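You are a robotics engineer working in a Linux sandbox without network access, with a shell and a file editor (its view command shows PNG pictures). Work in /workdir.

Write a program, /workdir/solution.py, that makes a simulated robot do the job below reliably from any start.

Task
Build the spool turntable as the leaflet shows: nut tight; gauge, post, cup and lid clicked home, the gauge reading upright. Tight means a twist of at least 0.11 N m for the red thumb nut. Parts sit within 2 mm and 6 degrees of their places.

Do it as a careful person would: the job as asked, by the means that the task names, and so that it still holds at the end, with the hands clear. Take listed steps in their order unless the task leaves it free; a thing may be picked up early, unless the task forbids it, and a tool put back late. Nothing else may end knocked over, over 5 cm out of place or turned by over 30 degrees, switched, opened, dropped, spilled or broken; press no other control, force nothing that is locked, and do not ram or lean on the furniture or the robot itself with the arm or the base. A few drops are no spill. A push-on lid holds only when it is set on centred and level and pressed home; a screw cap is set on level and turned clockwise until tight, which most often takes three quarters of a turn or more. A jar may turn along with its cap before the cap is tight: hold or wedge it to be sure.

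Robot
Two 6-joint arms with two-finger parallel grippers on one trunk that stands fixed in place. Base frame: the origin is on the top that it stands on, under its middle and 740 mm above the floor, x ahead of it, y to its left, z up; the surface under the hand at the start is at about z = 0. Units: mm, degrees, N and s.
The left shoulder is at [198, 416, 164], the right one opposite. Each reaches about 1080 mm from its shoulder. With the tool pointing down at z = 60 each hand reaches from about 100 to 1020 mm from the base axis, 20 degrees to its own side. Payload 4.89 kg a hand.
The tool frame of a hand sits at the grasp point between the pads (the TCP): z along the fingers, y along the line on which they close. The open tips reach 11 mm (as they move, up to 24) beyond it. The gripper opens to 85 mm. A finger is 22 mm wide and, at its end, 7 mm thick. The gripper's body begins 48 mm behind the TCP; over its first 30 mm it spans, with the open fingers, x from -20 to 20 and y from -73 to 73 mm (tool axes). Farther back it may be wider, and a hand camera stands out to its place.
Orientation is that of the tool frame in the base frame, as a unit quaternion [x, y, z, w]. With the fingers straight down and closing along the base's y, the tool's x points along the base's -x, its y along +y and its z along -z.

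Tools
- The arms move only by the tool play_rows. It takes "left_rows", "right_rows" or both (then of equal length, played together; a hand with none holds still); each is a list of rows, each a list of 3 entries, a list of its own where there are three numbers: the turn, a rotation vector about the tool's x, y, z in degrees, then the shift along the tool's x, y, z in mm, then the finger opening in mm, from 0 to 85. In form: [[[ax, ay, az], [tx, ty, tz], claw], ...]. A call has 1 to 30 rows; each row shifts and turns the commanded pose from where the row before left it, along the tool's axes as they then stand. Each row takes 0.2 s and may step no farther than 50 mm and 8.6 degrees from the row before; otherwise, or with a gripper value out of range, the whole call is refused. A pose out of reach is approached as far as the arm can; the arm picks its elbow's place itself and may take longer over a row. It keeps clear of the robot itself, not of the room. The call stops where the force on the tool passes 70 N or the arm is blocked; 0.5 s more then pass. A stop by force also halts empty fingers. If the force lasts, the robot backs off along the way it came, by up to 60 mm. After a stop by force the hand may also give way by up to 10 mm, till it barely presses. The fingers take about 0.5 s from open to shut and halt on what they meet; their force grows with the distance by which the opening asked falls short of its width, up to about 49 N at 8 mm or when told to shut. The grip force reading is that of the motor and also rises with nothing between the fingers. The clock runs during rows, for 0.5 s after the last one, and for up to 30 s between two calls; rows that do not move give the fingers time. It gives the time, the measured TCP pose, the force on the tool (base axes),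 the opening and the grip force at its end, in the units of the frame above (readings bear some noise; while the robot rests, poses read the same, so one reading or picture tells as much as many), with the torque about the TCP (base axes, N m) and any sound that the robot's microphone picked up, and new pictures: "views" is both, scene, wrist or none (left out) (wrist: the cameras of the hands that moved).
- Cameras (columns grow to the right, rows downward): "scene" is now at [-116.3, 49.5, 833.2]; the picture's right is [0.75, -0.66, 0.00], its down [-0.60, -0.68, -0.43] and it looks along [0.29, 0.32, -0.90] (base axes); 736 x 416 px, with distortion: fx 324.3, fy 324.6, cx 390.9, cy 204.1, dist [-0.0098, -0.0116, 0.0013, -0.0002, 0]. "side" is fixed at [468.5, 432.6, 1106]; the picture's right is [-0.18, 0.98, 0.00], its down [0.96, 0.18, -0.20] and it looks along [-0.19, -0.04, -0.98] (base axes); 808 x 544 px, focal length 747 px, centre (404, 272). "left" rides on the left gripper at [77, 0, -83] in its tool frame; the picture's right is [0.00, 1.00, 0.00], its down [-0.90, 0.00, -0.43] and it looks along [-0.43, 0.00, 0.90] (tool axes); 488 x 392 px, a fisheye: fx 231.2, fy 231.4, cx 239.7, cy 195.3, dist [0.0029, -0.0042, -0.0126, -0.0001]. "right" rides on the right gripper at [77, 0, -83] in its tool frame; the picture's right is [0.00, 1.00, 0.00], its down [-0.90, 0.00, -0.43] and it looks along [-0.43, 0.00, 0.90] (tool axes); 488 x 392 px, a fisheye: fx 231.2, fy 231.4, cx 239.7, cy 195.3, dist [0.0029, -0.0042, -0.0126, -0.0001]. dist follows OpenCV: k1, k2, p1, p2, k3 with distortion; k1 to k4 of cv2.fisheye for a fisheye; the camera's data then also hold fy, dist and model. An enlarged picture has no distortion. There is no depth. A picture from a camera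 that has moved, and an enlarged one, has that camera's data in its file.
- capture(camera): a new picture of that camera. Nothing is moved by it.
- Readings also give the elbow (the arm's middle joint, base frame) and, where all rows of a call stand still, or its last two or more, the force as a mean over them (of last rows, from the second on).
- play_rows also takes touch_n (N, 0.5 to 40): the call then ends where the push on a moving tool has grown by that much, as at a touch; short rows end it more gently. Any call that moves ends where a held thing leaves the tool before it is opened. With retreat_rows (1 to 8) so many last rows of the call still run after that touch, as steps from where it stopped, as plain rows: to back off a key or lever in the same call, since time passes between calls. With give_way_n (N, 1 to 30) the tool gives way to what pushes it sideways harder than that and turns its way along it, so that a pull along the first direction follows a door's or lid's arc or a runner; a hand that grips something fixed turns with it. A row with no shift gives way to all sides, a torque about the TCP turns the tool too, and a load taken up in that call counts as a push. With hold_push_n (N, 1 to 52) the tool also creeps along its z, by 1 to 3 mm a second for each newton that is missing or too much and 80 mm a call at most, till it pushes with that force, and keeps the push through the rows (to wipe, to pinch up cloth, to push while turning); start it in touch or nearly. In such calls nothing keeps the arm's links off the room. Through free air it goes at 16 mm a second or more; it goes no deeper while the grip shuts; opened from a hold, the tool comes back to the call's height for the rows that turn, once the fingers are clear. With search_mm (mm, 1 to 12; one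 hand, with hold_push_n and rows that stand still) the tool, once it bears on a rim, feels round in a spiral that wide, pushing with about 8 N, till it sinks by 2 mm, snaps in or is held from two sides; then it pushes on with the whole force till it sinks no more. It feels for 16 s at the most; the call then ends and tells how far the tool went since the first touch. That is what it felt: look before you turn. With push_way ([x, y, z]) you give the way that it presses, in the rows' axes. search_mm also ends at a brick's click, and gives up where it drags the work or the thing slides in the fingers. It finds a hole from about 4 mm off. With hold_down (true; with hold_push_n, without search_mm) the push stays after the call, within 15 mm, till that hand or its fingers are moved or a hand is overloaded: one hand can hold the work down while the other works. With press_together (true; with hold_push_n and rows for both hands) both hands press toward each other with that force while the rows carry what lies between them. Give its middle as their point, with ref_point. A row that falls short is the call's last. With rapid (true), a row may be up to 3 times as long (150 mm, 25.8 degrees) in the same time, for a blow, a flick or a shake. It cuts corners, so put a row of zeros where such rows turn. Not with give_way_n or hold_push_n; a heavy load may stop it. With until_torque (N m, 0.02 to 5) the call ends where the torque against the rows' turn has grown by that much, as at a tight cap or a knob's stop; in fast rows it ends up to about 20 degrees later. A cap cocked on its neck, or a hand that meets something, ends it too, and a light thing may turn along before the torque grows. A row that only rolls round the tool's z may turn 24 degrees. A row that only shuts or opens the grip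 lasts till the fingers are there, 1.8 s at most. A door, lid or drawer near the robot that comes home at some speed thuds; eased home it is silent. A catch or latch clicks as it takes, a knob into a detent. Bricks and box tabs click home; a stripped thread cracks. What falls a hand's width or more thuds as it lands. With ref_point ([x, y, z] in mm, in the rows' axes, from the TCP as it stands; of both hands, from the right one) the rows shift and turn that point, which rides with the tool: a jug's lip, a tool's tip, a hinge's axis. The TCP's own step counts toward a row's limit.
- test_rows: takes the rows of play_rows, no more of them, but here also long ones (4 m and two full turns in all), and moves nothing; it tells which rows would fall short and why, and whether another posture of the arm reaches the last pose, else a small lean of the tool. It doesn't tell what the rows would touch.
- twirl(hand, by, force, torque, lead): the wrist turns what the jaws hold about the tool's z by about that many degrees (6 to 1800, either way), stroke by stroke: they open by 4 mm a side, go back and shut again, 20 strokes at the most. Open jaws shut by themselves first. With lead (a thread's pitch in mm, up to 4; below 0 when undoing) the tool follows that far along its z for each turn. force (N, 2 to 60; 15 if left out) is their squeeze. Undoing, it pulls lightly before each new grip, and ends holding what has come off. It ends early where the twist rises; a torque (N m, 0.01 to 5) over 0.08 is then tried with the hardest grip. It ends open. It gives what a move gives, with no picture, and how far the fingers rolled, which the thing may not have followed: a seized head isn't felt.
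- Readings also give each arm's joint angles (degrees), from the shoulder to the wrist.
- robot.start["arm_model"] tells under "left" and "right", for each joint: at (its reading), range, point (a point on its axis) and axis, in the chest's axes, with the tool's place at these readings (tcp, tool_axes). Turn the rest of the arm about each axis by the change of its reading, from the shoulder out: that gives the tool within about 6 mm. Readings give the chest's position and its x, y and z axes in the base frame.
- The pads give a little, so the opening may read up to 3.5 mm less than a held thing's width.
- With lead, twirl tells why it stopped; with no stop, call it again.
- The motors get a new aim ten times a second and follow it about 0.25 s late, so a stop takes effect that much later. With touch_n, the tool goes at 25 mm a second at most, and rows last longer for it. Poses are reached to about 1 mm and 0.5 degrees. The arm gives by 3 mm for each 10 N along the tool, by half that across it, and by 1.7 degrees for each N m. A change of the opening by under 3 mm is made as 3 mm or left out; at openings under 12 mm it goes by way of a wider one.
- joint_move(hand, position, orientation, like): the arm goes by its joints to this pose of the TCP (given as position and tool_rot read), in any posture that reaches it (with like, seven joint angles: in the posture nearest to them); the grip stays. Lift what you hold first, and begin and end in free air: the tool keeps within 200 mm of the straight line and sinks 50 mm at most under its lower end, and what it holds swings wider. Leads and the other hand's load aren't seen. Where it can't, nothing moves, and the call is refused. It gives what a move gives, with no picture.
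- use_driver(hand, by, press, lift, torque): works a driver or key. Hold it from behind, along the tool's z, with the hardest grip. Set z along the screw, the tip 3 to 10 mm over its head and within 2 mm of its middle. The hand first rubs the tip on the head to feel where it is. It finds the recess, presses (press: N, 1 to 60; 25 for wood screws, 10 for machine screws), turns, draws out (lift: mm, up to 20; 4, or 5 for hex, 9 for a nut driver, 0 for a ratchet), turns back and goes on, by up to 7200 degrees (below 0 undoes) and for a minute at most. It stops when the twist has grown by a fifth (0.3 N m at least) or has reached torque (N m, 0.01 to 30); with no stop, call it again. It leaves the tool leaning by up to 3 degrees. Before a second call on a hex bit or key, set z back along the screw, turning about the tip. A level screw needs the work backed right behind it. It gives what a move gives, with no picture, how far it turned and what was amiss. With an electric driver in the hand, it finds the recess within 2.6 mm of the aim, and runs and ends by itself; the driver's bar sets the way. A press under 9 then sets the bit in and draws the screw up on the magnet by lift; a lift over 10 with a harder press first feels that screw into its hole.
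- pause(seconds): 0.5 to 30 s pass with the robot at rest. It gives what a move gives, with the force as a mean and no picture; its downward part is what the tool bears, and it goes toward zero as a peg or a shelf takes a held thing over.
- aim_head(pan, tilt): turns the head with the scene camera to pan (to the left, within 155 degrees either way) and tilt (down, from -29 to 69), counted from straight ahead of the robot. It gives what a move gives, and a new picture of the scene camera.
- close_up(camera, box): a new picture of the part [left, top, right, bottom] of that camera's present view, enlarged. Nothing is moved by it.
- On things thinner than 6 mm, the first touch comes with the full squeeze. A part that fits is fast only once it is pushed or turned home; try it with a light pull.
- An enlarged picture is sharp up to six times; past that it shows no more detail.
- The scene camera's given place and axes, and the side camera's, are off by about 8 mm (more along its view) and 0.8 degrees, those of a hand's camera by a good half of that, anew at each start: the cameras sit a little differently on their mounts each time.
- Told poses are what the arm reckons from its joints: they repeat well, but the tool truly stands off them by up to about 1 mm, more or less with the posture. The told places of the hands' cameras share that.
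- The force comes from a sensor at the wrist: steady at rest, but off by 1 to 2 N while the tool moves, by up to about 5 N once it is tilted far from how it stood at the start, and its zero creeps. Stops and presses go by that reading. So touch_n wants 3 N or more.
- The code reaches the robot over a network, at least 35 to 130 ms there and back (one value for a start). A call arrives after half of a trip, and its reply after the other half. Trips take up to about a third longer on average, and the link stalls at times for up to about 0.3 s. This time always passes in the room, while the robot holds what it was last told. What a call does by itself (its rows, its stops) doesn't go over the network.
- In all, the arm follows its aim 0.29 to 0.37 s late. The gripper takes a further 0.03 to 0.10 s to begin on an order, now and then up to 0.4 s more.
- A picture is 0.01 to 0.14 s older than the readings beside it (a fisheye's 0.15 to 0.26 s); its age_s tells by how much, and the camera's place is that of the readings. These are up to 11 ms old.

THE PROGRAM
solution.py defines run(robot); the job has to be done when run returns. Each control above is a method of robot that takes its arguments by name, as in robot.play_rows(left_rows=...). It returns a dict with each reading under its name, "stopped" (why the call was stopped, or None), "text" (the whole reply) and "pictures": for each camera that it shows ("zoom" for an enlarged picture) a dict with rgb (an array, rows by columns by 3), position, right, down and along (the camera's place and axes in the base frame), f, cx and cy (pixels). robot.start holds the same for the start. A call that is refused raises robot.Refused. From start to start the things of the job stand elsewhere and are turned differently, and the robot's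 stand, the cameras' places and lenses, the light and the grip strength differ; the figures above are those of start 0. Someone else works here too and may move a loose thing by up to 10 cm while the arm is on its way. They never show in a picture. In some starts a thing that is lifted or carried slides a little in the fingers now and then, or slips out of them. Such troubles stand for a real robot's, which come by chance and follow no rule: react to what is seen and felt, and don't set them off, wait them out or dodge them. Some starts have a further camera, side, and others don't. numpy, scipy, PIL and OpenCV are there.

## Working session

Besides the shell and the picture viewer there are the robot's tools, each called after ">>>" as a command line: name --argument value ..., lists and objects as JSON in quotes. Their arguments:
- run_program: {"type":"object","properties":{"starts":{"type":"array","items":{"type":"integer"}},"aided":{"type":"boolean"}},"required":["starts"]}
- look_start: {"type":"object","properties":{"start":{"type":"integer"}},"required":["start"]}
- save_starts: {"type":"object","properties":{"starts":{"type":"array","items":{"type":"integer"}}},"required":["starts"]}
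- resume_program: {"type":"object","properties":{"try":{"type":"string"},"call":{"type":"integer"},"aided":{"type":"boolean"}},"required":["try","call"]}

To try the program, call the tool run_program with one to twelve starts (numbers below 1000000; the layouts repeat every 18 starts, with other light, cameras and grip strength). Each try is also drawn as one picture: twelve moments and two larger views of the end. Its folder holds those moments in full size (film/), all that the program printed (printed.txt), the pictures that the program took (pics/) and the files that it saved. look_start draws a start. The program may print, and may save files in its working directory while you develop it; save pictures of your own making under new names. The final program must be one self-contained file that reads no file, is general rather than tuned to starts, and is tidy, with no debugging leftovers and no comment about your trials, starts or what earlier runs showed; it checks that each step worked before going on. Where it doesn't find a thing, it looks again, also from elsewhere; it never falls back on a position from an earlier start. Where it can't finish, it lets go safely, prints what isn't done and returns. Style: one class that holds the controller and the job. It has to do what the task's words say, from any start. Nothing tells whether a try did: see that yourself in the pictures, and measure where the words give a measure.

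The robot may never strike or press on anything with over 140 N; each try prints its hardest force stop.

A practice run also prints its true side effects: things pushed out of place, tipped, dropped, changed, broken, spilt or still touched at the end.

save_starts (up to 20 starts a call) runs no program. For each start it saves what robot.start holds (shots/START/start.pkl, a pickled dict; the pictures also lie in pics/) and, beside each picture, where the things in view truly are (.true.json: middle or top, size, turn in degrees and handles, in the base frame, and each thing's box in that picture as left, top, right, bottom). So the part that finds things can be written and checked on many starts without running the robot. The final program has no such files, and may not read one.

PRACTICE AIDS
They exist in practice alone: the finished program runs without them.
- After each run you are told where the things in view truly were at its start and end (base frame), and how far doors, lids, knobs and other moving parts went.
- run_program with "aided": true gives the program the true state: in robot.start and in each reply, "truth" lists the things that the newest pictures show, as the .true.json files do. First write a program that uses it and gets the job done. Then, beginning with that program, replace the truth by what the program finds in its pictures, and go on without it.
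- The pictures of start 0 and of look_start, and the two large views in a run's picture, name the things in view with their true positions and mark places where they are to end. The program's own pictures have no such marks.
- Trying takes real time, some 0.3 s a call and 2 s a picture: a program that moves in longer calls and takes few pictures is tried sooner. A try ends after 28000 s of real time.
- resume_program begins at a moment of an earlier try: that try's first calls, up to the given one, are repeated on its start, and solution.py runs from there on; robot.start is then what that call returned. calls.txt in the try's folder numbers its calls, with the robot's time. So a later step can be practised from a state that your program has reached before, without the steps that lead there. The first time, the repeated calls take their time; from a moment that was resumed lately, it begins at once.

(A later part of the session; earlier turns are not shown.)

```bash
cd /workdir/dev && cat p3_find.py
```

```text
    def known(self, kind):
        return next((item for item in self.things if item.kind == kind), None)

    def fit_on_table(self, view, subjects, shift, swing=0.0):
        """Matches things that stand upright, within a shift and a turn. A loose cage or
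        gauge may be turned any way."""
        first = subjects[0]
        if first.kind in ("cage", "gauge") and first.on is None:
            self.match([view], subjects, ON_TABLE, (shift, shift))
            trials = [thing(first.kind, first.pos, turn([0, 0, yaw]) @ first.rot)
                      for yaw in range(0, min(180, first.shape.repeat), 20)]
            first.rot = max(trials, key=lambda each: self.match(
                [view], [each], ON_TABLE_TURNING, (1.5, 1.5, 12))).rot
            if first.kind == "gauge" and figures_on_top(view, first) < 0:
                first.rot = turn([0, 0, 180]) @ first.rot
            shift, swing = 1.5, 2
        if swing and first.shape.repeat:
            return self.match([view], subjects, ON_TABLE_TURNING, (shift, shift, swing))
        return self.match([view], subjects, ON_TABLE, (shift, shift))

    def has_room(self, item):
        """Whether a thing could stand where it seems to, beside the known ones."""
        inner = min(item.shape.plate.half) if item.shape.reach > 60 else item.shape.reach
        points = np.vstack([ring(item.pos, share * inner, 1, 8)[0] for share in (0.1, 0.7)])
        return all(gaps(other, points).min() > 0 for other in self.things)

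    def spot(self, subjects, views, around, reach):
        """Moves a thing, with all it carries, to its best sighting round a point.
        Returns whether there is a good one."""
        first = subjects[0]
        guesses = [(suits, place, view) for view in views
                   for suits, place in likely_places(view, first.kind, around, reach)
                   if self.has_room(place)]
        best, least = None, 0.3
        for suits, place, view in sorted(guesses, key=lambda guess: -guess[0])[:10]:
            for half_turn in (0, 180) if first.kind == "base" else (0,):
                copies = [Record(**vars(item)) for item in subjects]
                move_together(copies, place.pos - first.pos,
                              turn([0, 0, half_turn]) @ place.rot @ first.rot.T)
                score = self.fit_on_table(view, copies, max(12, first.shape.reach / 9), 7)
                score *= self.colour_share(view, copies) * np.sqrt(suits)
                if score > least and self.has_room(copies[0]):
                    best, least = copies[0], score
        self.note('spot', first.kind, least, best.pos if best else None)
        if best:
            move_together(subjects, best.pos - first.pos, best.rot @ first.rot.T)
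        return best is not None

    def overlook(self, hand, places):
        """Pictures from above the places, each given as x, y and the tool's yaw."""
        self.bring_in(hand)
        views = []
        for x, y, yaw in places:
            with suppress(LookupError):
                self.travel(hand, np.array([x, y, 285.0]), stance(yaw), 85, TALLEST + 60)
                views.append(self.look(hand))
        return views

    def take_stock(self, views, kinds):
        """Adds the things of these kinds that the views show; returns the kinds not found."""
        missing = []
        for kind in kinds:
            item = thing(kind, np.zeros(3))
            around, reach = ((520, 450), 100) if kind == "leaflet" else (TABLE_MIDDLE, 480)
            if self.spot([item], views, around, reach):
                self.things.append(item)
                if kind == "leaflet":
                    self.walls[0] = item.pos[0] + 130
            else:
                missing.append(kind)
        return missing

    def search(self, hand, kinds, views=()):
        """Finds things of these kinds in the views, or else from further lookouts."""
        missing = self.take_stock(views, kinds) if views else kinds
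        for each in sorted(SIDES, key=lambda name: name != hand):
            for places in (LOOKOUTS[each][3:], LOOKOUTS[each][:3]):
                if missing:
                    missing = self.take_stock(self.overlook(each, places), missing)
        for kind in missing:
            if kind in ("leaflet", "base", "tray"):
                raise LookupError(f"the {kind} is not to be seen")
            self.hunt(hand, thing(kind, (*TABLE_MIDDLE, 0)))

    def find_again(self, hand, item):
        """Finds a thing that is no longer where it was, with all that it carries."""
        subjects = self.group(item)
        self.things = [other for other in self.things if all(other is not each for each in subjects)]
        try:
            for each in sorted(SIDES, key=lambda name: name != hand):
                for place in sorted(LOOKOUTS[each], key=lambda at: hypot(*(item.pos[:2] - at[:2]))):
                    if self.spot(subjects, self.overlook(each, [place]), item.pos, 140):
                        return
            raise LookupError(f"the {item.kind} is not to be seen")
        finally:
            self.things += subjects

    def survey(self):
        """Calibrates both cameras and finds the whole kit."""
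        views = []
        for hand, kind in (("right", "gauge"), ("left", "cage")):
            views += self.overlook(hand, LOOKOUTS[hand][:3])
            del self.things[len(FIXTURES):]
            self.take_stock(views, ["leaflet"])
            self.search(hand, [kind], views)
            for tries_left in (2, 1, 0):
                self.bring_in(hand)
                if self.calibrate(hand, self.known(kind)):
                    break
                if not tries_left:
                    raise RuntimeError(f"the {hand} camera could not be calibrated")
                self.find_again(hand, self.known(kind))
            for view in (view for view in views if view.hand == hand):
                view.pos = view.pos - self.table[hand] * UP
                mount_view(view, self.mount[hand])
        del self.things[len(FIXTURES):]
        self.search("left", KIT, views)
        tray = self.known("tray")
        for seat in TRAY_SEATS:
            ball = thing("ball", tray.pos + tray.rot @ (*seat, tray.shape.plate.top))
            ball.on = tray
            self.things.append(ball)

    def face(self, hand, point, swing, pitch, distance):
        """Takes the hand to look along the tool at a point, as nearly as may be from the
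        side, slope and distance that are asked."""
        facing = degrees(atan2(point[1] - 420 * SIDES[hand], point[0] - 60))
        points = hand_points(85)
        changes = product((0, 15, -15, 30, -30, 50, -50, 80, -80, 120, -120), (0, -10, 10, -20, -30), (0, 25, 60))
        for more_swing, more_pitch, further in sorted(changes, key=lambda c: np.abs(c) @ (1, 2.5, 0.6)):
            rot = stance(facing + swing + more_swing, pitch + more_pitch)
            pos = point - (distance + further) * rot[:, 2]
            swept = points @ rot.T + pos
            sight_line = np.linspace(pos + rot @ CAMERA_AT, np.array([*point[:2], TALLEST + 35]), 12)
            if (well_in_reach(hand, pos, rot) and self.misgiving(hand, pos, rot) < 20
                    and swept[:, 2].min() > TALLEST
                    and self.room(swept).min() > 25 and self.room(sight_line).min() > 15):
                with suppress(LookupError):
                    return self.travel(hand, pos, rot, 85, TALLEST + 35)
        raise LookupError(f"the {hand} hand cannot get a view")

    def calibrate(self, hand, mark):
        """Finds how the camera sits on the hand, and the table's height, from several
        views of one part. Returns whether all the views agree."""
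        views, start, guess = [], mark.pos.copy(), np.zeros(10)
        spread = np.array([5, 5, 5, 0.5, 0.5, 0.5, 50, 50, 1.0, 200])

        def misses(view, guess):
            mount_view(view, guess[:6])
            local, pixels, normals = view.seen
            points = local @ turn([0, 0, guess[9]]).T + start + guess[6:9]
            across = ((pixels - project(view, points)) * normals).sum(1)
            return across * np.linalg.norm(start - view.eye) / view.focal[0]

        for wish in CALIBRATION_VIEWS:
            self.face(hand, start + mark.shape.top * UP, *wish)
            view = self.look(hand, mark.pos + mark.shape.top / 2 * UP, mark.shape.reach + 18)
            if not views:
                self.fit_on_table(view, [mark], 16)
                guess[9] = heading(mark.rot)
            self.match([view], [mark], IN_SPACE, (10, 10, 14))
            score = self.match([view], [mark], IN_SPACE_TURNING, (1.5, 1.5, 4, 3))
            self.note('calibrate', score, mark.pos, heading(mark.rot))
            if score < 0.5:
                break
            view.seen = ((view.seen[0] - mark.pos) @ mark.rot, *view.seen[1:])
            views.append(view)
            for scale in (5, 1, 0.3, 0.15):
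                now, *nudged = (np.concatenate([misses(view, guess + nudge) for view in views])
                                for nudge in np.vstack([np.zeros(10), np.eye(10) / 100]))
                slopes = np.vstack([100 * (now - np.array(nudged)).T, np.diag(0.3 / spread)])
                guess += robust_step(slopes, np.r_[now, -0.3 * guess / spread], scale, np.zeros(10))
            self.mount[hand] = guess[:6].copy()
            mark.pos, mark.rot = start + guess[6:9], turn([0, 0, guess[9]])
        mark.pos[2] = 0.0
        errors = [np.median(np.abs(misses(view, guess))) for view in views]
        self.note('mount', guess, np.array(errors))
        if len(views) < len(CALIBRATION_VIEWS) or max(errors) > 0.4:
            self.mount[hand] = np.zeros(6)
            return False
        self.table[hand] = guess[8]
        self.aim[hand] = (self.aim[hand][0] - guess[8] * UP, self.aim[hand][1])
        return True

    # ----------------------------------------------------------------------- finding a lost part

    def surface(self, points):
        """For each point: the height of the flat top under it, and the number of the thing
        that this belongs to (-1 for the table)."""
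        heights, owners = np.zeros(points.shape[:-1]), np.full(points.shape[:-1], -1)
        for number, item in enumerate(self.things):
            if item.kind in ("base", "tray", *DISCS):
                local, form = ((points - item.pos) @ item.rot)[..., :2], item.shape
                if form.plate:
                    tops = [((np.abs(local) < form.plate.half).all(-1), form.plate.top)]
                else:
                    solid = np.all([np.linalg.norm(local - d.at, axis=-1) >= d.bore for d in form.drums], 0)
                    tops = [(solid & (np.linalg.norm(local, axis=-1) < d.radius), d.top) for d in form.drums]
                for inside, top in tops:
                    higher = inside & (heights < item.pos[2] + top)
                    heights[higher], owners[higher] = item.pos[2] + top, number
        return heights, owners

    def in_the_open(self, view, points):
        """Which points are in sight with no known thing even near the line to them."""
        seen = self.in_sight(view, points, []) & (points[:, 1] > KIT_BORDER)
        for height in (3, 8, 14, 21, 30, 40, 52, 66):
            rays = view.eye - points[seen]
            seen[seen] = self.room(points[seen] + rays * height / rays[:, 2:]) > 2.5
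        for ball in (item for item in self.things if item.kind == "ball"):
            rays = points[seen] - view.eye
            aside = np.cross(rays, middle_of(ball) - view.eye)
            seen[seen] = np.linalg.norm(aside, axis=1) > (BALL_RADIUS + 3) * np.linalg.norm(rays, axis=1)
        return seen

    def strangers(self, view, part, around, reach, cell=2.0):
        """The middles of the patches round a point that no known thing explains and that
        might be this part, the likeliest first."""
        form, steps = part.shape, np.arange(-reach, reach, cell)
        ground = np.dstack([*np.meshgrid(around[0] + steps, around[1] + steps), np.zeros((len(steps),) * 2)])
        ground[..., 2], owners = self.surface(ground)
        outer, height = hypot(form.reach, form.top / 2) + 5, min(form.reach, form.top / 2)
        if part.kind == "ball":
            ground += BALL_RADIUS * UP
            seen, scores = self.in_the_open(view, ground.reshape(-1, 3)), np.zeros(owners.shape)
            scores.flat[seen] = shine(view, ground.reshape(-1, 3)[seen]) - 1.15 if seen.any() else 0
        else:
            pixels = project(view, ground)
            seen = self.in_the_open(view, ground.reshape(-1, 3) + 0.2 * UP).reshape(owners.shape)
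            suits = sample(colour_mask(view, form.colour), pixels) * seen
            light = sample(view.soft.max(2) ** 2, pixels)
            for number in np.unique(owners[seen & (owners >= 0)]):
                cells = seen & (owners == number)
                if suits[cells].mean() > 0.6:
                    suits[cells] = light[cells] > 1.5 * np.median(light[cells])
            if form.colour == "grey":
                cells = seen & (owners < 0)
                suits[cells] = 1 - sample(colour_mask(view, "mat"), pixels)[cells]
            offsets = np.arange(-(outer + 10) // cell, (outer + 10) // cell + 1) * cell
            radii = np.hypot(*np.meshgrid(offsets, offsets))
            inside, rim = (cv2.filter2D(suits, -1, mask / mask.sum(), borderType=cv2.BORDER_CONSTANT)
                           for mask in (radii < 0.85 * form.reach, (radii > outer) & (radii < outer + 10)))
            scores, rays = inside * (1 - 1.5 * rim), view.eye - ground
            ground += rays * height / rays[..., 2:]
        found = []
        while len(found) < 10 and scores.max() > 0.2:
            row, column = np.unravel_index(scores.argmax(), scores.shape)
            found.append(ground[row, column])
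            self.note('stranger', found[-1], float(scores.max()))
            cv2.circle(scores, (int(column), int(row)), int(outer / cell), 0, -1)
        return found

    def likeness(self, views, part, score):
        """An edge score, marked down if the part lacks its colour or cuts into its floor."""
        points = skin(part.shape) @ part.rot.T + part.pos
        sunk = (self.surface(points)[0] - points[:, 2]).clip(0).mean() + max(0, -2 - points[:, 2].min())
        points += 0.3 * (middle_of(part) - points)
        shares = [sample(colour_mask(view, part.shape.colour), project(view, points)[None]).mean()
                  for view in views]
        return score * min(1, 2.5 * np.mean(shares)) - 0.05 * sunk

    def feel_for(self, hand, ball):
        """Whether the shut fingertips meet a ball in a pocket. Seen from aside, the race that
        shows in an empty pocket looks much the same."""
        poses = []
        for yaw, pitch in product(range(0, 360, 45), PITCHES):
            tip, rot = ball.pos + (8 + 11 * abs(sin(radians(pitch)))) * UP, stance(yaw, pitch)
            poses.append((tip - tip_length(0) * rot[:, 2], rot))
        efforts = [self.effort(hand, *pose, 0, TALLEST) for pose in poses]
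        if min(efforts) == np.inf:
            raise LookupError("the pocket is out of reach")
        pos, rot = poses[np.argmin(efforts)]
        self.travel(hand, pos + 22 * UP, rot, 0, TALLEST + 25)
        met = self.play(hand, [(pos, rot)], pace=2, rest=2, touch_n=4)
        self.note('felt for', bool(met), self.pose(hand)[0] - pos)
        self.rise(hand, 22)
        return met is not None

    def look_from_two_sides(self, hand, part, point):
        views = []
        for swing in (-45, 45):
            self.face(hand, point, swing, 0, 75)
            views.append(self.look(hand, point, hypot(part.shape.reach, part.shape.top / 2) + 18))
        return views

    def make_out_ball(self, hand, ball, guess):
        """Whether a ball lies near a point; if so, finds just where."""
        views = self.look_from_two_sides(hand, ball, guess)
        middle = (self.strangers(views[-1], ball, guess, 12, 0.5) or [guess])[0]
        ball.pos, ball.rot = middle - BALL_RADIUS * UP, np.eye(3)
        self.match(views, [ball], IN_SPACE, (4, 4, 4))
        ball.pos[2] = self.surface(ball.pos[None])[0][0]
        score = self.match(views, [ball], ON_TABLE, (2, 2))
        self.note('made out', ball.kind, score, ball.pos, [shine(view, ball.pos[None] + 8 * UP) for view in views])
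        for pocket in (self.goal(step) for step in self.undone() if step.kind == "ball"):
            if hypot(*(ball.pos - pocket)[:2]) < 6:
                ball.pos = pocket
                return self.feel_for(hand, ball)
        return score > 0.2 and all(gleams(view, ball) for view in views)

    def best_lie(self, views, part, guess):
        """Matches a part near a point from all the ways it may have fallen; keeps the best."""
        results, floor = [], self.surface(guess[None])[0][0]
        for spin in ways_to_fall(part.kind):
            part.rot = turn(spin)
            part.pos = guess - part.shape.top / 2 * part.rot[:, 2]
            if any(spin):
                part.pos[2] = max(part.pos[2], floor - (skin(part.shape) @ part.rot[2]).min())
            self.match(views, [part], IN_SPACE, (14, 14, 14))
            if not any(spin):
                self.fit_on_table(views[-1], [part], 2)
            score = self.match(views, [part], tipping(part), (3, 3, 3, 18, 18))
            results.append((self.likeness(views, part, score), part.pos, part.rot))
        score, part.pos, part.rot = max(results, key=lambda each: each[0] + 0.08 * (tilt_of(each[2]) < 6))
        self.note('made out', part.kind, score, part.pos, part.rot[:, 2], sorted({(round(float(r[0]), 2), 10 * round(tilt_of(r[2]) / 10)) for r in results})[::-1][:5])
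        return score

    def make_out(self, hand, part, guess):
        """Whether a part lies near a point; if so, finds just where and how."""
        if part.kind == "ball":
            return self.make_out_ball(hand, part, guess)
        for _ in range(2):
            views = self.look_from_two_sides(hand, part, guess)
            score = self.best_lie(views, part, guess)
            if score < 0.2 or np.linalg.norm(middle_of(part) - guess) < 12 + part.shape.reach / 4:
                break
            guess = middle_of(part)
        other = turned_over(part)
        if (part.kind in REVERSIBLE and part.rot[2, 2] < 0 or part.kind in TELLTALES
                and sum(telltale(view, other) - telltale(view, part) for view in views) > 0):
            part.pos, part.rot = other.pos, other.rot
            self.note('turned over')
        if tilt_of(part.rot) < 6:
            part.rot = np.eye(3)
            self.fit_on_table(views[-1], [part], 2)
        return score > 0.33

    def hunt(self, hand, part, guesses=()):
        """Finds a part wherever and however it lies: at the guessed middles, round its last
        known place, or else anywhere on the table."""
        last, tried = (part.pos, part.rot), []
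        around = part.pos * [1, 1, 0] + 20 * UP
        outlooks = [(each, place) for each in sorted(SIDES, key=lambda name: name != hand) for place
                    in [-40, 50] + sorted(LOOKOUTS[each], key=lambda at: hypot(*(around[:2] - at[:2])))]
        self.things = [item for item in self.things if item is not part]
        try:
            for hand, place in outlooks:
                with suppress(LookupError):
                    if place in LOOKOUTS[hand]:
                        view, reach = self.overlook(hand, [place])[0], 280
                        around = np.array([*place[:2], 20.0])
                    else:
                        self.bring_in(hand)
                        self.face(hand, last[0] * [1, 1, 0], place, -10, 150)
                        view, reach, around = self.look(hand), 190, last[0]
                    self.note('outlook', hand, place)
                    for guess in [*guesses, *self.strangers(view, part, around, reach)]:
                        if (self.room(guess[None])[0] > -4
                                and all(np.linalg.norm(guess - other) > 10 for other in tried)):
                            with suppress(LookupError):
                                if self.make_out(hand, part, guess) and all(
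                                        hypot(*(middle_of(twin) - middle_of(part))[:2]) > part.shape.reach
                                        for twin in self.things if twin.kind == part.kind):
                                    floor = self.surface(skin(part.shape) + part.pos)[0].max()
                                    if not tilt_of(part.rot) and abs(part.pos[2] - floor) < 4:
                                        part.pos[2] = floor
                                    return
                                tried.append(guess)
            part.pos, part.rot = last
            raise LookupError(f"the {part.kind} is not to be seen")
        finally:
            self.things.append(part)

    def note(self, *words):
        pass
```

```bash
cd /workdir/dev && sed -n 322,388p p1_geometry.py; sed -n 1,300p p4_job.py
```

```text
                  rot=np.eye(3) if rot is None else rot, on=None, marks=None)


def middle_of(item):
    return item.pos + item.shape.top / 2 * item.rot[:, 2]


def turned_over(item):
    return thing(item.kind, item.pos + item.shape.top * item.rot[:, 2], item.rot @ turn([180, 0, 0]))


def tipping(item):
    """The ways in which a round thing can move: three shifts, and two tips about its middle."""
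    tips = [np.r_[np.cross(np.radians(axis), item.pos - middle_of(item)), axis] for axis in item.rot.T[:2]]
    return np.vstack([IN_SPACE, tips])


def ways_to_fall(kind):
    """The turns from upright, as rotation vectors, from which a dropped part is matched."""
    tilts = [15, 32, 50] if kind in DISCS else [25, 60, 90] if kind in REVERSIBLE else [25, 60, 90, 120, 155]
    spins = [tilt * np.array([cos(radians(a)), sin(radians(a)), 0])
             for tilt in tilts for a in range(0, 360, 30 if tilt in (50, 90) else 60)]
    return [(0, 0, 0)] + spins + [(180, 0, 0)] * (kind not in REVERSIBLE + DISCS)


def unsteadiness(part, rot):
    """How poorly a part ends up if let go in this orientation: under 1 if it is sure to
    stand, 1.5 if it lies on its side, more if it may end upside down."""
    tilt = tilt_of(rot)
    tilt = min(tilt, 180 - tilt) if part.kind in REVERSIBLE else tilt
    steady = degrees(atan2(part.shape.reach, part.shape.top / 2))
    return min(tilt / (0.75 * steady), 1.5 + abs(tilt - 90) / (90 - steady))


def move_together(things, shift, spin):
    """Turns the things about the first one's origin, then shifts them."""
    pivot = things[0].pos.copy()
    for each in things:
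        each.pos = pivot + spin @ (each.pos - pivot) + shift
        each.rot = spin @ each.rot


def gaps(item, points):
    """The distances of points from a thing; below 0 inside it."""
    local = (points - item.pos) @ item.rot
    solids = [(np.linalg.norm(local[..., :2] - d.at, axis=-1) - d.radius, d)
              for d in item.shape.drums if d.radius]
    plate = item.shape.plate
    if plate:
        edge = np.abs(local[..., :2]) - plate.half + plate.corner
        solids.append((np.linalg.norm(np.maximum(edge, 0), axis=-1)
                       + np.minimum(edge.max(-1), 0) - plate.corner, plate))
    nearest = np.inf
    for beside, solid in solids:
        over = np.maximum(local[..., 2] - solid.top, solid.bottom - local[..., 2])
        outside = np.hypot(np.maximum(beside, 0), np.maximum(over, 0))
        nearest = np.minimum(nearest, outside + np.minimum(np.maximum(beside, over), 0))
    return nearest


def ring(at, radius, height, step):
    """Points round a level circle, with their tangents."""
    angle = np.linspace(0, 2 * np.pi, max(12, int(2 * np.pi * radius / step)), endpoint=False)
    c, s = np.cos(angle), np.sin(angle)
    return np.c_[at[0] + radius * c, at[1] + radius * s, 0 * c + height], np.c_[-s, c, 0 * c]



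    # ----------------------------------------------------------------------- planning

    def effort(self, hand, pos, rot, opening, rise, ignore=()):
        """How awkward it is to come straight down to a pose: infinite if it is out of
        reach or the hand would touch something, else more the less room there is."""
        rolls = [wrist_roll(hand, pos + height * UP, rot) for height in (0, rise)]
        if None in rolls:
            return np.inf
        points = hand_points(opening)
        rooms = self.room(points @ rot.T + [[pos], [pos + 9 * UP]], ignore)
        exact, raised = (rooms - CLEARANCE * (points[:, 2] < -32)).min(1)
        if min(exact, raised) < 0.4:
            return np.inf
        return (20 / min(raised, 10) + abs(rolls[0]) / 90 + abs(pitch_of(rot)) / 15
                + 2 * (not well_in_reach(hand, pos, rot)) + self.misgiving(hand, pos, rot))

    def mounted(self, kind):
        return next((item for item in self.group(self.known("base")) if item.kind == kind), None)

    def loose(self, kind):
        """The part of this kind that is to be mounted next."""
        base = self.known("base")
        parts = [item for item in self.things if item.kind == kind and item.on is not base]
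        return min(parts, key=lambda item: np.linalg.norm(item.pos - base.pos))

    def goal(self, step):
        """Where the foot of a step's part is to end."""
        support = self.mounted(step.support)
        return np.array([*(support.pos + support.rot @ (*step.site, 0))[:2], step.seat])

    def on_site(self, step, part):
        """Whether a part stands in a step's site, though maybe not quite down."""
        miss = part.pos - self.goal(step)
        askew = wrap(heading(part.rot) - heading(self.known("base").rot), part.shape.repeat or 1)
        return (hypot(*miss[:2]) < 3 and -8 < miss[2] < max(step.entry - step.seat - 3, 4)
                and tilt_of(part.rot) < 6 and abs(askew) < 4.5)

    def seat_pose(self, step, grip, yaw, pitch):
        """The tool's pose when a part, held in this grip, is on its seat at this yaw.
        The pitch is free for a ball alone."""
        if step.kind != "ball":
            rot = self.known("base").rot @ turn([0, 0, yaw]) @ grip.rot.T
            return self.goal(step) - rot @ grip.pos, rot
        rot = stance(yaw, pitch)
        pos = self.goal(step) + BALL_RADIUS * UP - rot @ (grip.pos + BALL_RADIUS * grip.rot[:, 2])
        lowest = (hand_points(2 * BALL_RADIUS) @ rot[2]).min() + pos[2]
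        return pos + max(0, step.entry + 1.5 - lowest) * UP, rot

    def seating(self, step, grip):
        """The effort of seating a part held in this grip, and the best yaw and pitch for it."""
        form, options = grip.part.shape, []
        for facing in product(range(0, 360, form.repeat or 15), PITCHES if step.kind == "ball" else [0]):
            pos, rot = self.seat_pose(step, grip, *facing)
            lookout = pos + turn([0, 0, heading(rot)]) @ (form.reach + 30, 0, step.hover - step.seat)
            effort = self.effort(step.hand, pos, rot, form.grip[0] + RELEASE,
                                 step.hover - step.seat, [grip.part])
            options.append((effort + 1.5 * (not well_in_reach(step.hand, lookout, rot)), facing))
        return min(options)

    def seatable(self, step, shift=np.zeros(3)):
        """Whether the step's hand could seat its part, were the base shifted by so much."""
        subjects, part = self.group(self.known("base")), thing(step.kind, np.zeros(3))
        move_together(subjects, shift, np.eye(3))
        possible = any(self.seating(step, grip_on(step.hand, part, *grip_pose(part, yaw, pitch)))[0] < np.inf
                       for pitch in PITCHES[:3] for yaw in range(0, part.shape.repeat or 1, 30))
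        move_together(subjects, -shift, np.eye(3))
        return possible

    def plan(self, step, part):
        """The yaw and pitch at which a part is most easily both picked up and seated;
        None if it doesn't stand upright or there is no such grip."""
        if tilt_of(part.rot) > 1:
            return None
        best, least = None, np.inf
        for pitch in (0,) if step.kind == "nut" else PITCHES:
            seatings = {}
            for yaw in range(0, 360, 15):
                pos, rot = grip_pose(part, yaw, pitch)
                effort = self.effort(step.hand, pos, rot, part.shape.grip[0] + APPROACH, TALLEST, [part])
                effort += abs(pitch) * (part.kind in ("ball", "spool"))
                if effort < least:
                    key = yaw % (part.shape.repeat or 15)
                    if key not in seatings:
                        seatings[key] = self.seating(step, grip_on(step.hand, part, pos, rot))[0]
                    if effort + seatings[key] < least:
                        best, least = (yaw, pitch), effort + seatings[key]
        self.note('plan', step.kind, best, float(least))
        return best

    def workplace(self, steps):
        """The easiest shift of the base that brings the next steps, and if possible all, in
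        reach; and the loose parts that are in its way."""
        base = self.known("base")
        rim = np.vstack([line((*first, 2), (*second, 2), 8)[0] for first, second in
                         zip(BASE_CORNERS, np.roll(BASE_CORNERS, 1, 0))]) @ base.rot.T + base.pos
        others = [item for item in self.things if item is not base and item.on is not base]
        best, least = None, np.inf
        for x, y in sorted(product(range(-120, 121, 8), repeat=2), key=np.linalg.norm):
            shift, cost = np.array([x, y, 0.0]), hypot(x, y)
            if cost < least and all(in_reach(step, base.pos + shift, base.rot, 14) for step in run_of(steps)):
                spaces = [gaps(item, rim + np.linspace(0, shift, 8)[:, None]).min(1) for item in others]
                struck = [space.min() < min(3, space[0] - 1) for space in spaces]
                cramp = max(20 - space[-1] for space, hit in zip(spaces, struck) if not hit)
                cost += 150 * sum(struck) + 1.5 * max(0, cramp)
                cost += 50 * (not all(in_reach(step, base.pos + shift, base.rot, 14) for step in steps))
                if (cost < least and all(item.shape.grip for item in compress(others, struck))
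                        and self.seatable(steps[0], shift) and self.seatable(steps[0], 0.6 * shift)):
                    best, least = (shift, list(compress(others, struck))), cost
        if best is None:
            raise LookupError("there is no free place for the base within reach")
        return best

    def resting_poses(self, step, grip):
        """Tool poses that stand a held part on a free place, near where it was taken from,
        at which the step's hand can take it again."""
        part, tray = grip.part, self.known("tray")
        if part.kind == "ball":
            places = np.c_[TRAY_SEATS, np.full(len(TRAY_SEATS), tray.shape.plate.top)] @ tray.rot.T + tray.pos
        else:
            places = np.c_[[grip.origin[:2], *FREE_PLACES], np.zeros(len(FREE_PLACES) + 1)]
        others = [item for item in self.things if item is not part and (item is not tray or part.kind != "ball")]
        berths = {} if part.kind == "ball" else {"base": 50, "column": 90}
        space = np.min([gaps(item, places + 4 * UP) - berths.get(item.kind, 0)
                        for item in others], axis=0) - part.shape.reach
        costs = np.linalg.norm(places - grip.origin, axis=1) + 6 * (40 - space).clip(0)
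        pitch = resting_pitch(grip)[0]
        points = np.vstack([skin(part.shape) @ grip.rot.T + grip.pos,
                            hand_points(part.shape.grip[0] + RELEASE) + [0, 0, 1]])
        height = -(points @ stance(0, pitch)[2]).min()
        for place in places[[k for k in np.argsort(costs) if space[k] > 4]]:
            poses = [(place - rot @ grip.pos * [1, 1, 0] + height * UP, rot)
                     for rot in (stance(yaw, pitch) for yaw in range(0, 360, 30))]
            efforts = [self.effort(grip.hand, pos + UP, rot, part.shape.grip[0] + RELEASE, TALLEST, [part])
                       + np.linalg.norm(turn_between(self.aim[grip.hand][1], rot)) / 90 for pos, rot in poses]
            if min(efforts) < np.inf and in_reach(step, place - np.r_[step.where, step.seat], np.eye(3)):
                yield poses[np.argmin(efforts)]

    # ----------------------------------------------------------------------- checking

    def close_look(self, hand, item, margin):
        """An enlarged picture that takes in a part and a margin round it."""
        return self.look(hand, middle_of(item), hypot(item.shape.reach, item.shape.top / 2) + margin)

    def sight(self, hand, part, shift, least):
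        """Matches a standing part, with the tray if that carries it, in a close picture.
        Returns whether it is there."""
        subjects = self.group(part.on or part)
        before = subjects[0].pos, subjects[0].rot
        view = self.close_look(hand, part, shift + 4)
        score = self.fit_on_table(view, subjects, shift)
        there = score > 0.2 and gleams(view, part) if part.kind == "ball" else score > least
        self.note('sight', part.kind, score, there, subjects[0].pos - before[0], heading(part.rot))
        if not there:
            move_together(subjects, before[0] - subjects[0].pos, before[1] @ subjects[0].rot.T)
        return there

    def sight_base(self, view, shift=4, swing=2, support="base"):
        """Matches the base with all that is on it, or one support that it carries.
        Returns whether that is where it was thought to be, give or take a little."""
        subjects = self.group(self.mounted(support))
        before = subjects[0].pos, subjects[0].rot
        score = self.fit_on_table(view, subjects, shift, swing)
        self.note('base' if view.dist is not None else 'support', score, (subjects[0].pos - before[0]) @ view.rot, subjects[0].pos, heading(subjects[0].rot))
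        if score < 0.22:
            move_together(subjects, before[0] - subjects[0].pos, before[1] @ subjects[0].rot.T)
        return score >= 0.22

    def locate_base(self, hand):
        """Goes to where the whole base is in plain view and finds just where it stands."""
        for _ in range(3):
            base = self.known("base")
            self.bring_in(hand)
            self.face(hand, base.pos + 40 * UP, 0, -15, 110)
            if self.sight_base(self.look(hand), 10, 5):
                return
            self.find_again(hand, base)
        raise LookupError("the base cannot be made out")

    def steady(self):
        """Whether the held part lies in the fingers as it did at the first such look.
        A small slide is measured and allowed for; a ball finds its pocket anyway."""
        grip, part = self.held, self.follow_hand()
        if part.kind == "ball":
            return True
        view = self.close_look(grip.hand, part, 8)
        if part.marks is None:
            part.marks = marks_on(view, part)
            grip.score = self.agreement(view, [part])
            self.note('marks', len(part.marks[0]), grip.score)
            return True
        still = self.agreement(view, [part])
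        ways = np.zeros((3, 6))
        ways[0, :3], ways[1, :3], ways[2, 3:] = view.rot[:, 0], view.rot[:, 2], view.rot[:, 1]
        moved = self.match([view], [part], ways, (3, 3, 6))
        seen = grip_on(grip.hand, part, view.pos, view.rot)
        self.note('in hand', still / grip.score, moved / grip.score, seen.pos - grip.pos, turn_between(grip.rot.T, seen.rot.T)[1], self.state[grip.hand + '_width'])
        if moved > max(0.75 * grip.score, still + 0.07):
            self.note('SLID')
            grip.pos, grip.rot = seen.pos, seen.rot
            return True
        self.follow_hand()
        return still > 0.45 * grip.score

    def check_grip(self):
        if not self.steady():
            raise RuntimeError(f"the {self.held.part.kind} has slid in the fingers")

    def seen_on_site(self, hand, step, part):
        """Whether a close picture shows a part on the site where it was put."""
        view, before = self.close_look(hand, part, 8), (part.pos, part.rot)
        if part.kind == "ball":
            self.note('placed', gleams(view, part), self.agreement(view, [part]), shine(view, part.pos[None] + 8 * UP))
            return gleams(view, part)
        ways, spans = (IN_SPACE_TURNING, (2, 2, 3, 6)) if part.shape.repeat else (IN_SPACE, (2, 2, 3))
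        score = self.match([view], [part], ways, spans)
        there = score > 0.33 and self.on_site(step, part)
        self.note('placed', score, there, (part.pos - before[0]) @ view.rot, wrap(heading(part.rot) - heading(before[1])))
        part.pos, part.rot = before
        return there

    def inspect(self, hand):
        """Looks whether the parts that merely rest in their sites are still there, as far as
        they are uncovered. The step of one that is not counts as undone again."""
        self.locate_base(hand)
        view = self.look(hand)
        for step in self.steps:
            part = step.part
            if part and part.kind in ("pod", "ball", "felt"):
                rim = ring(part.pos, part.shape.reach, part.pos[2] + part.shape.top, 8)[0]
                if self.in_sight(view, rim, [part]).all() and not self.seen_on_site(hand, step, part):
                    part.on = step.part = None

    # ----------------------------------------------------------------------- handling

    def come_down(self, hand, pos, rot, height, point):
        """Lowers the tool to a pose, or until it touches something.
        From `height` on, a point of the tool keeps exactly over its place."""
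        target = pos + rot @ point
        stopped = self.play(hand, [(pos + height * UP, rot)], pace=4, rest=3, touch_n=6)
        here, axes = self.pose(hand)
        miss = (target - here - axes @ point) * [1, 1, 0]
        if not stopped and np.linalg.norm(miss) > 0.4:
            pos = pos + miss
            stopped = self.play(hand, [(pos + height * UP, rot)], rest=3)
        if not stopped:
            self.play(hand, [(pos, rot)], pace=3, rest=2, touch_n=5)

    def press(self, hand, force, **options):
        """Pushes straight down with a force until the tool sinks no more."""
        for _ in range(5):
            before, clicked = self.pose(hand)[0][2], self.clicked
            self.play(hand, [], rest=8, hold_push_n=force, push_way=(-self.aim[hand][1][2]).tolist(), **options)
            self.aim[hand] = self.pose(hand)
            self.note('pressed', force, options, before - self.aim[hand][0][2], np.array(self.state[hand + "_ft_force"]), self.clicked)
            if options or self.clicked != clicked or before - self.aim[hand][0][2] < 1:
                return

    def rise(self, hand, height):
        pos, rot = self.aim[hand]
        self.glide(hand, [(pos + height * UP, rot)], 12)

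    def grasp(self, hand, part, pos, rot):
        """Comes down on a part from just above it and closes the fingers."""
        width = part.shape.grip[0]
        self.tried.append((hand, pos, rot, 2))
        self.glide(hand, [(np.array([*pos[:2], self.aim[hand][0][2] - 6]), rot)])
        if self.play(hand, [(pos, rot)], pace=4, rest=2, touch_n=6):
            raise RuntimeError(f"the fingers met something on their way to the {part.kind}")
        self.set_fingers(hand, FELT_PINCH if part.kind == "felt" else 0)
        self.play(hand, [], rest=2)
        self.note('grip', part.kind, self.state[hand + "_width"], self.state[hand + "_gripper_force"], np.array(self.state[hand + "_ft_force"]), self.pose(hand)[0] - pos)
        if not 0.55 * width < self.state[hand + "_width"] < width + 3:
            raise RuntimeError(f"the fingers did not close on the {part.kind}")

    def draw_out(self):
        """Moves the held part a little to the side if anything overhangs it."""
        hand, part = self.held.hand, self.follow_hand()
        pos, rot = self.aim[hand]
        fingers = hand_points(self.state[hand + "_width"]) @ rot.T + pos + 2 * UP
        points = skin(part.shape) @ part.rot.T + part.pos
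        sweep = points[points[:, 2] > middle_of(part)[2]] + np.arange(2, 40, 4)[:, None, None] * UP
        shifts = [np.array([x, y, 0.0]) for x, y in product((0, -7, 7), repeat=2)]
        shift = max((each for each in shifts if not each.any() or self.room(fingers + each, [part]).min() > 0),
                    key=lambda each: min(2, self.room(sweep + each, [part]).min()))
        if shift.any():
            self.note('draw out', shift)
            self.play(hand, [(pos + shift + UP, rot)], pace=2, rest=2, touch_n=6)

    def shift_base(self, steps):
        """Slides the base, by its stud or platter, to where the next steps are in reach.
        Loose parts in its way are stood aside first."""
        base, (shift, in_the_way) = self.known("base"), self.workplace(steps)
        for part in in_the_way:
            step = next(step for step in steps if step.kind == part.kind)
            self.hunt(step.hand, part, [middle_of(part)])
            self.take_up(step, part)
            self.back_off(step)
            self.hunt(step.hand, part, [middle_of(part)])
```

```bash
cd /workdir/dev && sed -n 301,620p p4_job.py; cat t_rec.py
```

```text
        def handle():
            return self.mounted("platter") or thing("stud", base.pos + base.rot @ (*STUD, 0))

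        opening, options = handle().shape.grip[0] + 20, []
        for hand, yaw, pitch in product(SIDES, range(0, 360, 15), (20, *PITCHES)):
            pos, rot = grip_pose(handle(), yaw, pitch)
            if well_in_reach(hand, pos + shift, rot):
                effort = self.effort(hand, pos, rot, opening, 50, [handle()])
                options.append((effort + 3 * (hand != steps[0].hand), hand, (yaw, pitch)))
        effort, hand, facing = min(options, default=(np.inf, None, None))
        self.note('shift', shift, hand, facing, float(effort))
        if effort == np.inf:
            raise LookupError("the base is out of reach")
        self.locate_base(hand)
        pos, rot = grip_pose(handle(), *facing)
        self.travel(hand, pos + 45 * UP, rot, opening, TALLEST + 25)
        if not self.sight_base(self.look(hand)):
            raise RuntimeError("the base was moved")
        pos, rot = grip_pose(handle(), *facing)
        self.grasp(hand, handle(), pos, rot)
        stopped = self.play(hand, [(pos + shift, rot)], pace=5, rest=2, touch_n=25)
        move_together(self.group(base), (self.pose(hand)[0] - pos) * [1, 1, 0], np.eye(3))
        self.note('shifted', stopped, np.array(self.state[hand + "_ft_force"]))
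        self.set_fingers(hand, opening)
        self.rise(hand, 45)

    def hover_over(self, step, part):
        """Takes the open hand to just above the best grip on a part; returns that grip's
        yaw and pitch."""
        facing, (width, low) = self.plan(step, part), part.shape.grip
        if facing is None:
            raise LookupError(f"no way to grip the {part.kind}")
        pos, rot = grip_pose(part, *facing)
        self.travel(step.hand, pos + (part.shape.top - low + 16) * UP, rot, width + APPROACH, TALLEST + 25)
        return facing

    def pick(self, step, part):
        """Grips a standing part and measures how it lies in the hand."""
        for _ in range(3):
            facing, expected = self.hover_over(step, part), heading(part.rot)
            if not self.sight(step.hand, part, 7, 0.38):
                raise LookupError(f"the {part.kind} is not where it was")
            if abs(wrap(heading(part.rot) - expected, part.shape.repeat or 1)) < 10:
                break
        self.grasp(step.hand, part, *grip_pose(part, *facing))
        if part.kind != "ball" and not self.sight(step.hand, part, 2.5, 0.25) and part.kind == "felt":
            raise RuntimeError("the felt is not between the fingers")
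        part.on, self.held = None, grip_on(step.hand, part, *self.pose(step.hand))
        self.check_grip()
        self.draw_out()

    def take_aim(self, step):
        """Carries the part to just short of its site, measures where that is and goes on
        to hover over it. Returns the tool's pose with the part on its seat."""
        hand, grip = step.hand, self.held
        effort, facing = self.seating(step, grip)
        if effort == np.inf:
            raise LookupError(f"no way to seat the {step.kind}")
        pos, rot = self.seat_pose(step, grip, *facing)
        lift, reach = (step.hover - step.seat) * UP, grip.part.shape.reach
        points = self.carried_points(hand) @ rot.T
        stops = [pos + lift + turn([0, 0, heading(rot)]) @ (distance, 0, rise)
                 for distance in (reach + 30, reach + 15, 15, 0) for rise in (0, 15, 30)]
        stops = [stop for stop in stops if step.kind != "ball" and well_in_reach(hand, stop, rot)
                 and self.room(points + stop, [grip.part]).min() > LOAD_CLEARANCE]
        self.travel(hand, (stops or [pos + lift])[0], rot, clearance=LOAD_CLEARANCE)
        self.check_grip()
        if not self.sight_base(self.look(hand)):
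            raise RuntimeError("the base was moved")
        wide = step.support in DISCS
        view = self.look(hand, self.goal(step) + (step.entry - step.seat) * UP, 60 if wide else 32)
        self.sight_base(view, 3, 4 if step.support == "cage" else 0, step.support)
        pos, rot = self.seat_pose(step, grip, *facing)
        self.travel(hand, pos + lift, rot)
        self.check_grip()
        return self.seat_pose(step, grip, *facing)

    def insert(self, step):
        """Carries the held part to its site and pushes it down on its seat.
        Returns whether it is surely home."""
        hand, depth = step.hand, step.entry - step.seat
        pos, rot = self.take_aim(step)

        def to_go():
            return self.follow_hand().pos[2] - step.seat

        self.come_down(hand, pos - 0.5 * UP, rot, depth + 3.5, self.held.pos)
        self.note('lowered', self.state["stopped"], to_go(), np.array(self.state[hand + "_ft_force"]))
        if step.kind == "ball":
            return True
        for options in ({}, {"search_mm": 3}):
            if to_go() > depth - 3:
                self.check_grip()
                self.press(hand, 8, **options)
        if to_go() > depth - 3:
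            raise RuntimeError(f"the {step.kind} did not go in")
        if step.kind == "nut":
            self.start_thread(hand)
            return False
        for force in (12, 25, 38):
            if not self.clicked if step.clicks else to_go() > 1.2:
                self.press(hand, force)
        self.note('inserted', to_go(), self.clicked)
        return self.clicked if step.clicks else self.steady() and to_go() <= 1.2

    def start_thread(self, hand):
        """Turns the held nut under a light push until a light pull finds that it has caught."""
        rot = self.aim[hand][1]
        for back in (0, -100, -100):
            pos = self.aim[hand][0]
            self.play(hand, [(pos, rot), (pos, rot @ turn([0, 0, back]))])
            self.play(hand, [(pos, rot), (pos, rot @ turn([0, 0, 100]))], hold_push_n=6, until_torque=NUT_TORQUE)
            pos, axes = self.aim[hand] = self.pose(hand)
            self.play(hand, [(pos + 3.5 * UP, axes)], pace=1, rest=2)
            stopped = self.play(hand, [(pos + 7.5 * UP, axes)], pace=0.5, rest=2, touch_n=3)
            self.note('caught', stopped, self.pose(hand)[0] - pos, np.array(self.state[hand + "_ft_force"]))
            if stopped or self.pose(hand)[0][2] - pos[2] < 2:
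                return
        raise RuntimeError("the nut did not catch its thread")

    def tighten(self, hand):
        """Turns the nut between the fingers until the twist rises."""
        for _ in range(5):
            self.call("twirl", hand=hand, by=1080, force=30, torque=NUT_TORQUE, lead=THREAD_PITCH)
            self.aim[hand] = self.pose(hand)
            self.note('twirl', self.pose(hand)[0], self.state["stopped"])
            if self.state["stopped"]:
                break
        if "rose to the torque" not in (self.state["stopped"] or ""):
            raise RuntimeError("the nut did not come tight")

    def push_home(self, step, part):
        """Presses on a part's top with the fingertips, as hard as need be, and makes sure
        that it has clicked or is down on its seat."""
        hand, rot = step.hand, self.aim[step.hand][1]
        opening = min(85, max(0, 2 * max(part.shape.drums, key=lambda d: d.top).radius - 12))
        self.set_fingers(hand, opening)
        point = np.array([11 * np.clip(pitch_of(rot) / 5, -1, 1), 0, tip_length(opening)])
        pos = part.pos + part.shape.top * UP - rot @ point
        self.glide(hand, [(np.array([*pos[:2], self.aim[hand][0][2]]), rot)], 12)
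        self.play(hand, [(pos, rot)], pace=3, rest=2, touch_n=5)
        for force in (36, 52) if step.clicks else (10,) if step.kind in ("nut", "felt") else (10, 36):
            self.press(hand, force)
            home = self.clicked if step.clicks else self.pose(hand)[0][2] - pos[2] < 1.5
            if home:
                break
        self.note('pushed', self.pose(hand)[0] - pos, self.clicked)
        self.rise(hand, 20)
        if not home:
            raise RuntimeError(f"the {part.kind} is not down on its seat")

    def finish(self, step, part, home):
        """With the fingers round a part on its site: tightens it if it is the nut, lets go
        and makes sure that it is home."""
        base = self.known("base")
        part.pos, part.rot, part.on = self.goal(step), base.rot, base
        if step.kind == "nut":
            self.tighten(step.hand)
            part.pos[2] = NUT_HOME
        self.set_fingers(step.hand, part.shape.grip[0] + RELEASE)
        self.rise(step.hand, part.shape.top - part.shape.grip[1] + 16)
        self.sight_base(self.look(step.hand))
        if not self.seen_on_site(step.hand, step, part) and not (step.clicks and self.clicked):
            raise RuntimeError(f"the {part.kind} is not on its site")
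        if not home:
            self.push_home(step, part)
        step.part = part

    # ----------------------------------------------------------------------- recovering

    def put_down(self, step):
        """Stands the held part on a free place, feeling for the table, and lets go."""
        hand = self.held.hand
        self.rise(hand, 15)
        for pos, rot in islice(self.resting_poses(step, self.held), 12):
            with suppress(LookupError):
                self.travel(hand, pos + 25 * UP, rot, clearance=DOUBTFUL_CLEARANCE)
                self.play(hand, [(pos - 12 * UP, rot)], pace=2, touch_n=4)
                self.note('put down', pos, pitch_of(rot), self.pose(hand)[0] - pos)
                self.let_go()
                return
        raise LookupError(f"there is no free place for the {self.held.part.kind}")

    def withdraw(self, hand):
        """Takes the hand up over all things: straight, or outward if the arm can fold no further."""
        pos, rot = self.aim[hand]
        outward = np.array([pos[0] - 60, pos[1] - 420 * SIDES[hand], 0])
        paths = [[(np.array([*pos[:2], TALLEST + 55]) + share * outward, rot)] for share in (0, 0.1, 0.25, 0.5)]
        self.glide(hand, next((path for path in paths if self.can_follow(hand, path)), paths[0]), 12)

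    def back_off(self, step):
        """Gets the hands empty and clear after a trouble."""
        if self.held and step.clicks and self.clicked:
            self.let_go()
        if self.held:
            self.put_down(step)
        for hand in SIDES:
            if self.aim[hand][0][2] < TALLEST + 54:
                self.set_fingers(hand, max(self.opening[hand], self.state[hand + "_width"] + RELEASE))
                self.withdraw(hand)

    def take_up(self, step, part):
        """Grips a part that lies awry, or that the step's hand can't take as it stands,
        so that it can be stood up elsewhere."""
        opening, options = part.shape.grip[0] + APPROACH, []
        for hand, (pos, rot) in product(SIDES, rescue_grips(part)):
            effort = self.effort(hand, pos, rot, opening, TALLEST, [part])
            if effort < np.inf:
                poorly = resting_pitch(grip_on(hand, part, pos, rot))[1]
                options.append((effort + 20 * poorly + 4 * (hand != step.hand), hand, pos, rot))
        for effort, hand, pos, rot in sorted(options, key=lambda each: each[0])[:8]:
            with suppress(LookupError):
                self.note('take up', hand, heading(rot), pitch_of(rot), float(effort))
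                self.bring_in(hand)
                self.travel(hand, pos + 35 * UP, rot, opening, TALLEST + 25)
                self.grasp(hand, part, pos, rot)
                part.on, self.held = None, grip_on(hand, part, *self.pose(hand))
                return self.draw_out()
        raise LookupError(f"no way to grip the {part.kind}")

    def recover(self, steps, part):
        """After a trouble, finds the part and sees to it that it can be picked up again.
        If it is in the site of one of the steps already, returns that step."""
        step = steps[0]
        for _ in range(4):
            self.back_off(step)
            part.pos = part.pos - max(0, middle_of(part)[2] - TALLEST + 10) * UP
            self.locate_base(step.hand)
            if step.clicks and self.clicked:
                part.pos, part.rot = self.goal(step), self.known("base").rot
                return step
            if part.on and part.on.kind == "tray":
                self.find_again(step.hand, part.on)
            part.on, middle = None, middle_of(part)
            guesses = [np.array([*middle[:2], self.surface(middle[None])[0][0] + part.shape.top / 2])]
            if hypot(*(middle - self.goal(step))[:2]) < 15:
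                guesses.insert(0, self.goal(step) + part.shape.top / 2 * UP)
            self.hunt(step.hand, part, guesses)
            if part.kind == "ball" and gaps(self.known("tray"), part.pos + 2 * UP) < -1:
                part.on = self.known("tray")
            site = next((each for each in steps if each.kind == part.kind and self.on_site(each, part)), None)
            if site or not tilt_of(part.rot) and not self.seatable(step):
                return site
            for hand in sorted(SIDES, key=lambda name: name != step.hand):
                if self.plan(Record(**{**vars(step), "hand": hand}), part):
                    step.hand = hand
                    return None
            self.take_up(step, part)
        raise RuntimeError(f"the {part.kind} could not be stood up")

    # ----------------------------------------------------------------------- building

    def get_ready(self, steps):
        """Brings in the next step's hand, and the base into its reach."""
        hand, base = steps[0].hand, self.known("base")
        if np.linalg.norm(self.aim[hand][0] - PARKING[hand][0]) < 5 or len(steps) == len(STEPS):
            self.locate_base(hand)
        if not all(in_reach(step, base.pos, base.rot) for step in run_of(steps)) or not self.seatable(steps[0]):
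            self.shift_base(steps)
            self.locate_base(hand)

    def undone(self):
        return [step for step in self.steps if not step.part]

    def mount_next(self):
        """Mounts the part of the first undone step, over and again if need be. A dropped pod
        or ball may land in the site of a later step, or knock an earlier part out of its own."""
        steps = self.undone()
        step, part = steps[0], self.loose(steps[0].kind)
        self.clicked, self.tried = False, []
        for attempt in range(ATTEMPTS):
            try:
                site = self.recover(steps, part) if attempt else None
                if site and (site.kind == "ball" or site.clicks and self.clicked):
                    part.pos, part.on, site.part = self.goal(site), self.known("base"), part
                    return
                if site:
                    self.grasp(site.hand, part, *grip_pose(part, *self.hover_over(site, part)))
                    if site.kind == "nut" and part.pos[2] > site.seat - 1.5:
                        self.start_thread(site.hand)
                    return self.finish(site, part, False)
                if attempt:
                    self.inspect(step.hand)
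                    if len(self.undone()) > len(steps):
                        return
                self.get_ready(steps)
                self.pick(step, part)
                home = self.insert(step)
                return self.finish(step, self.let_go(), home)
            except self.troubles as trouble:
                self.note('TROUBLE', trouble)
                if attempt == ATTEMPTS - 1:
                    raise

    def run(self, first=None):
        try:
            if first is None:
                self.survey()
            for _ in range(len(STEPS) + ATTEMPTS):
                self.snap(next(k for k, step in enumerate(self.steps) if not step.part))
                self.mount_next()
                if not self.undone():
                    self.inspect(STEPS[-1].hand)
                if not self.undone():
                    break
        except self.troubles as trouble:
            self.note('GAVE UP', trouble)
            print(f"Stopped, as {trouble}.")
            with suppress(*self.troubles):
                self.back_off((self.undone() or self.steps)[0])
        if self.undone():
            print("Not mounted: " + ", ".join(step.kind for step in self.undone()))
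        for hand in SIDES:
            with suppress(*self.troubles):
                self.park(hand)


import pickle, copy, time
np.set_printoptions(precision=2, suppress=True, linewidth=200)
VIEWS = []
_look = TurntableBuilder.look
def look(self, hand, at=None, radius=0.0):
    v = _look(self, hand, at, radius)
    VIEWS.append(dict(hand=hand, pos=v.pos.copy(), rot=v.rot, opening=v.opening, focal=v.focal, dist=v.dist, centre=v.centre,
                      png=cv2.imencode('.png', v.rgb)[1], mount=self.mount[hand].copy(), table=self.table[hand], at=None if at is None else np.array(at), tag=getattr(self, 'tag', ''), t=self.state['time_s'],
                      things=[(t.kind, t.pos.copy(), t.rot.copy(), t.on.kind if t.on else None, bool(self.held and self.held.part is t)) for t in self.things]))
    return v
TurntableBuilder.look = look
def dump():
    pickle.dump(VIEWS, open('views.pkl', 'wb'))
    open('log.txt', 'w').write('\n'.join(LOG))
LOG = []
COUNT = [0]
class Spy:
    def __init__(self, robot): self.r = robot; self.start = robot.start; self.Refused = robot.Refused
    def __getattr__(self, name):
        def f(**k):
            COUNT[0] += 1
            r = getattr(self.r, name)(**k)
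            h = 'left' if 'left_rows' in k or k.get('hand') == 'left' or k.get('camera') == 'left' else 'right'
            o = {a: (b if not a.endswith('rows') else f'{len(b)} rows, claw {b[-1][2]:.1f}') for a, b in k.items()}
            if name == 'test_rows': LOG.append(f"#{COUNT[0]} test {o} {r['text'][:200]}")
            elif h + '_position' in r and name not in ('capture', 'close_up'):
                LOG.append(f"#{COUNT[0]} {r['time_s']} {name} {o} -> {r[h + '_position']} F{r[h + '_ft_force']} T{r[h + '_wrist_torque']} w{r[h + '_width']} g{r[h + '_gripper_force']} q{r[h + '_joint angles']} stop={r['stopped']} "
                           + ' | '.join(l for l in r['text'].split('\n') if not l.startswith(('left_', 'right_', 'time_s', 'chest', 'head pan')))[:600]
                           + (' TRUTH ' + ' '.join(f"{t['name']}{t['centre']}y{t['yaw']}t{t['tilt']}" for t in r['truth']) if r.get('truth') else ''))
            else: LOG.append(f"#{COUNT[0]} {name}")
            return r
        return f
_init = TurntableBuilder.__init__
TurntableBuilder.__init__ = lambda self, robot: _init(self, Spy(robot))
def note(self, *words):
    text = ' '.join([f"#{COUNT[0]} {self.state['time_s']:.0f}s"] + [str(np.round(w, 2) if isinstance(w, (float, np.ndarray)) else w) for w in words])
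    LOG.append('   NOTE ' + text)
    if words[0] in ('TROUBLE', 'GAVE UP'):
        import traceback, sys
        tb = traceback.extract_tb(sys.exc_info()[2])
        LOG.append('   NOTE     at ' + ' > '.join(f'{f.name}:{f.lineno}' for f in tb) + ' ' + type(words[1]).__name__)
        if 'INJECTED' not in str(words[1]): TROUBLES.append(f"{self.state['time_s']:.0f}s {str(words[1])[:70]}")
        if len(TROUBLES) > 14: raise SystemError('too many troubles')
    if self.state['time_s'] - getattr(self, 'began', 1e9) > 1300: self.began = 1e9; raise SystemError('step too long')
TROUBLES = []
TurntableBuilder.note = note
```

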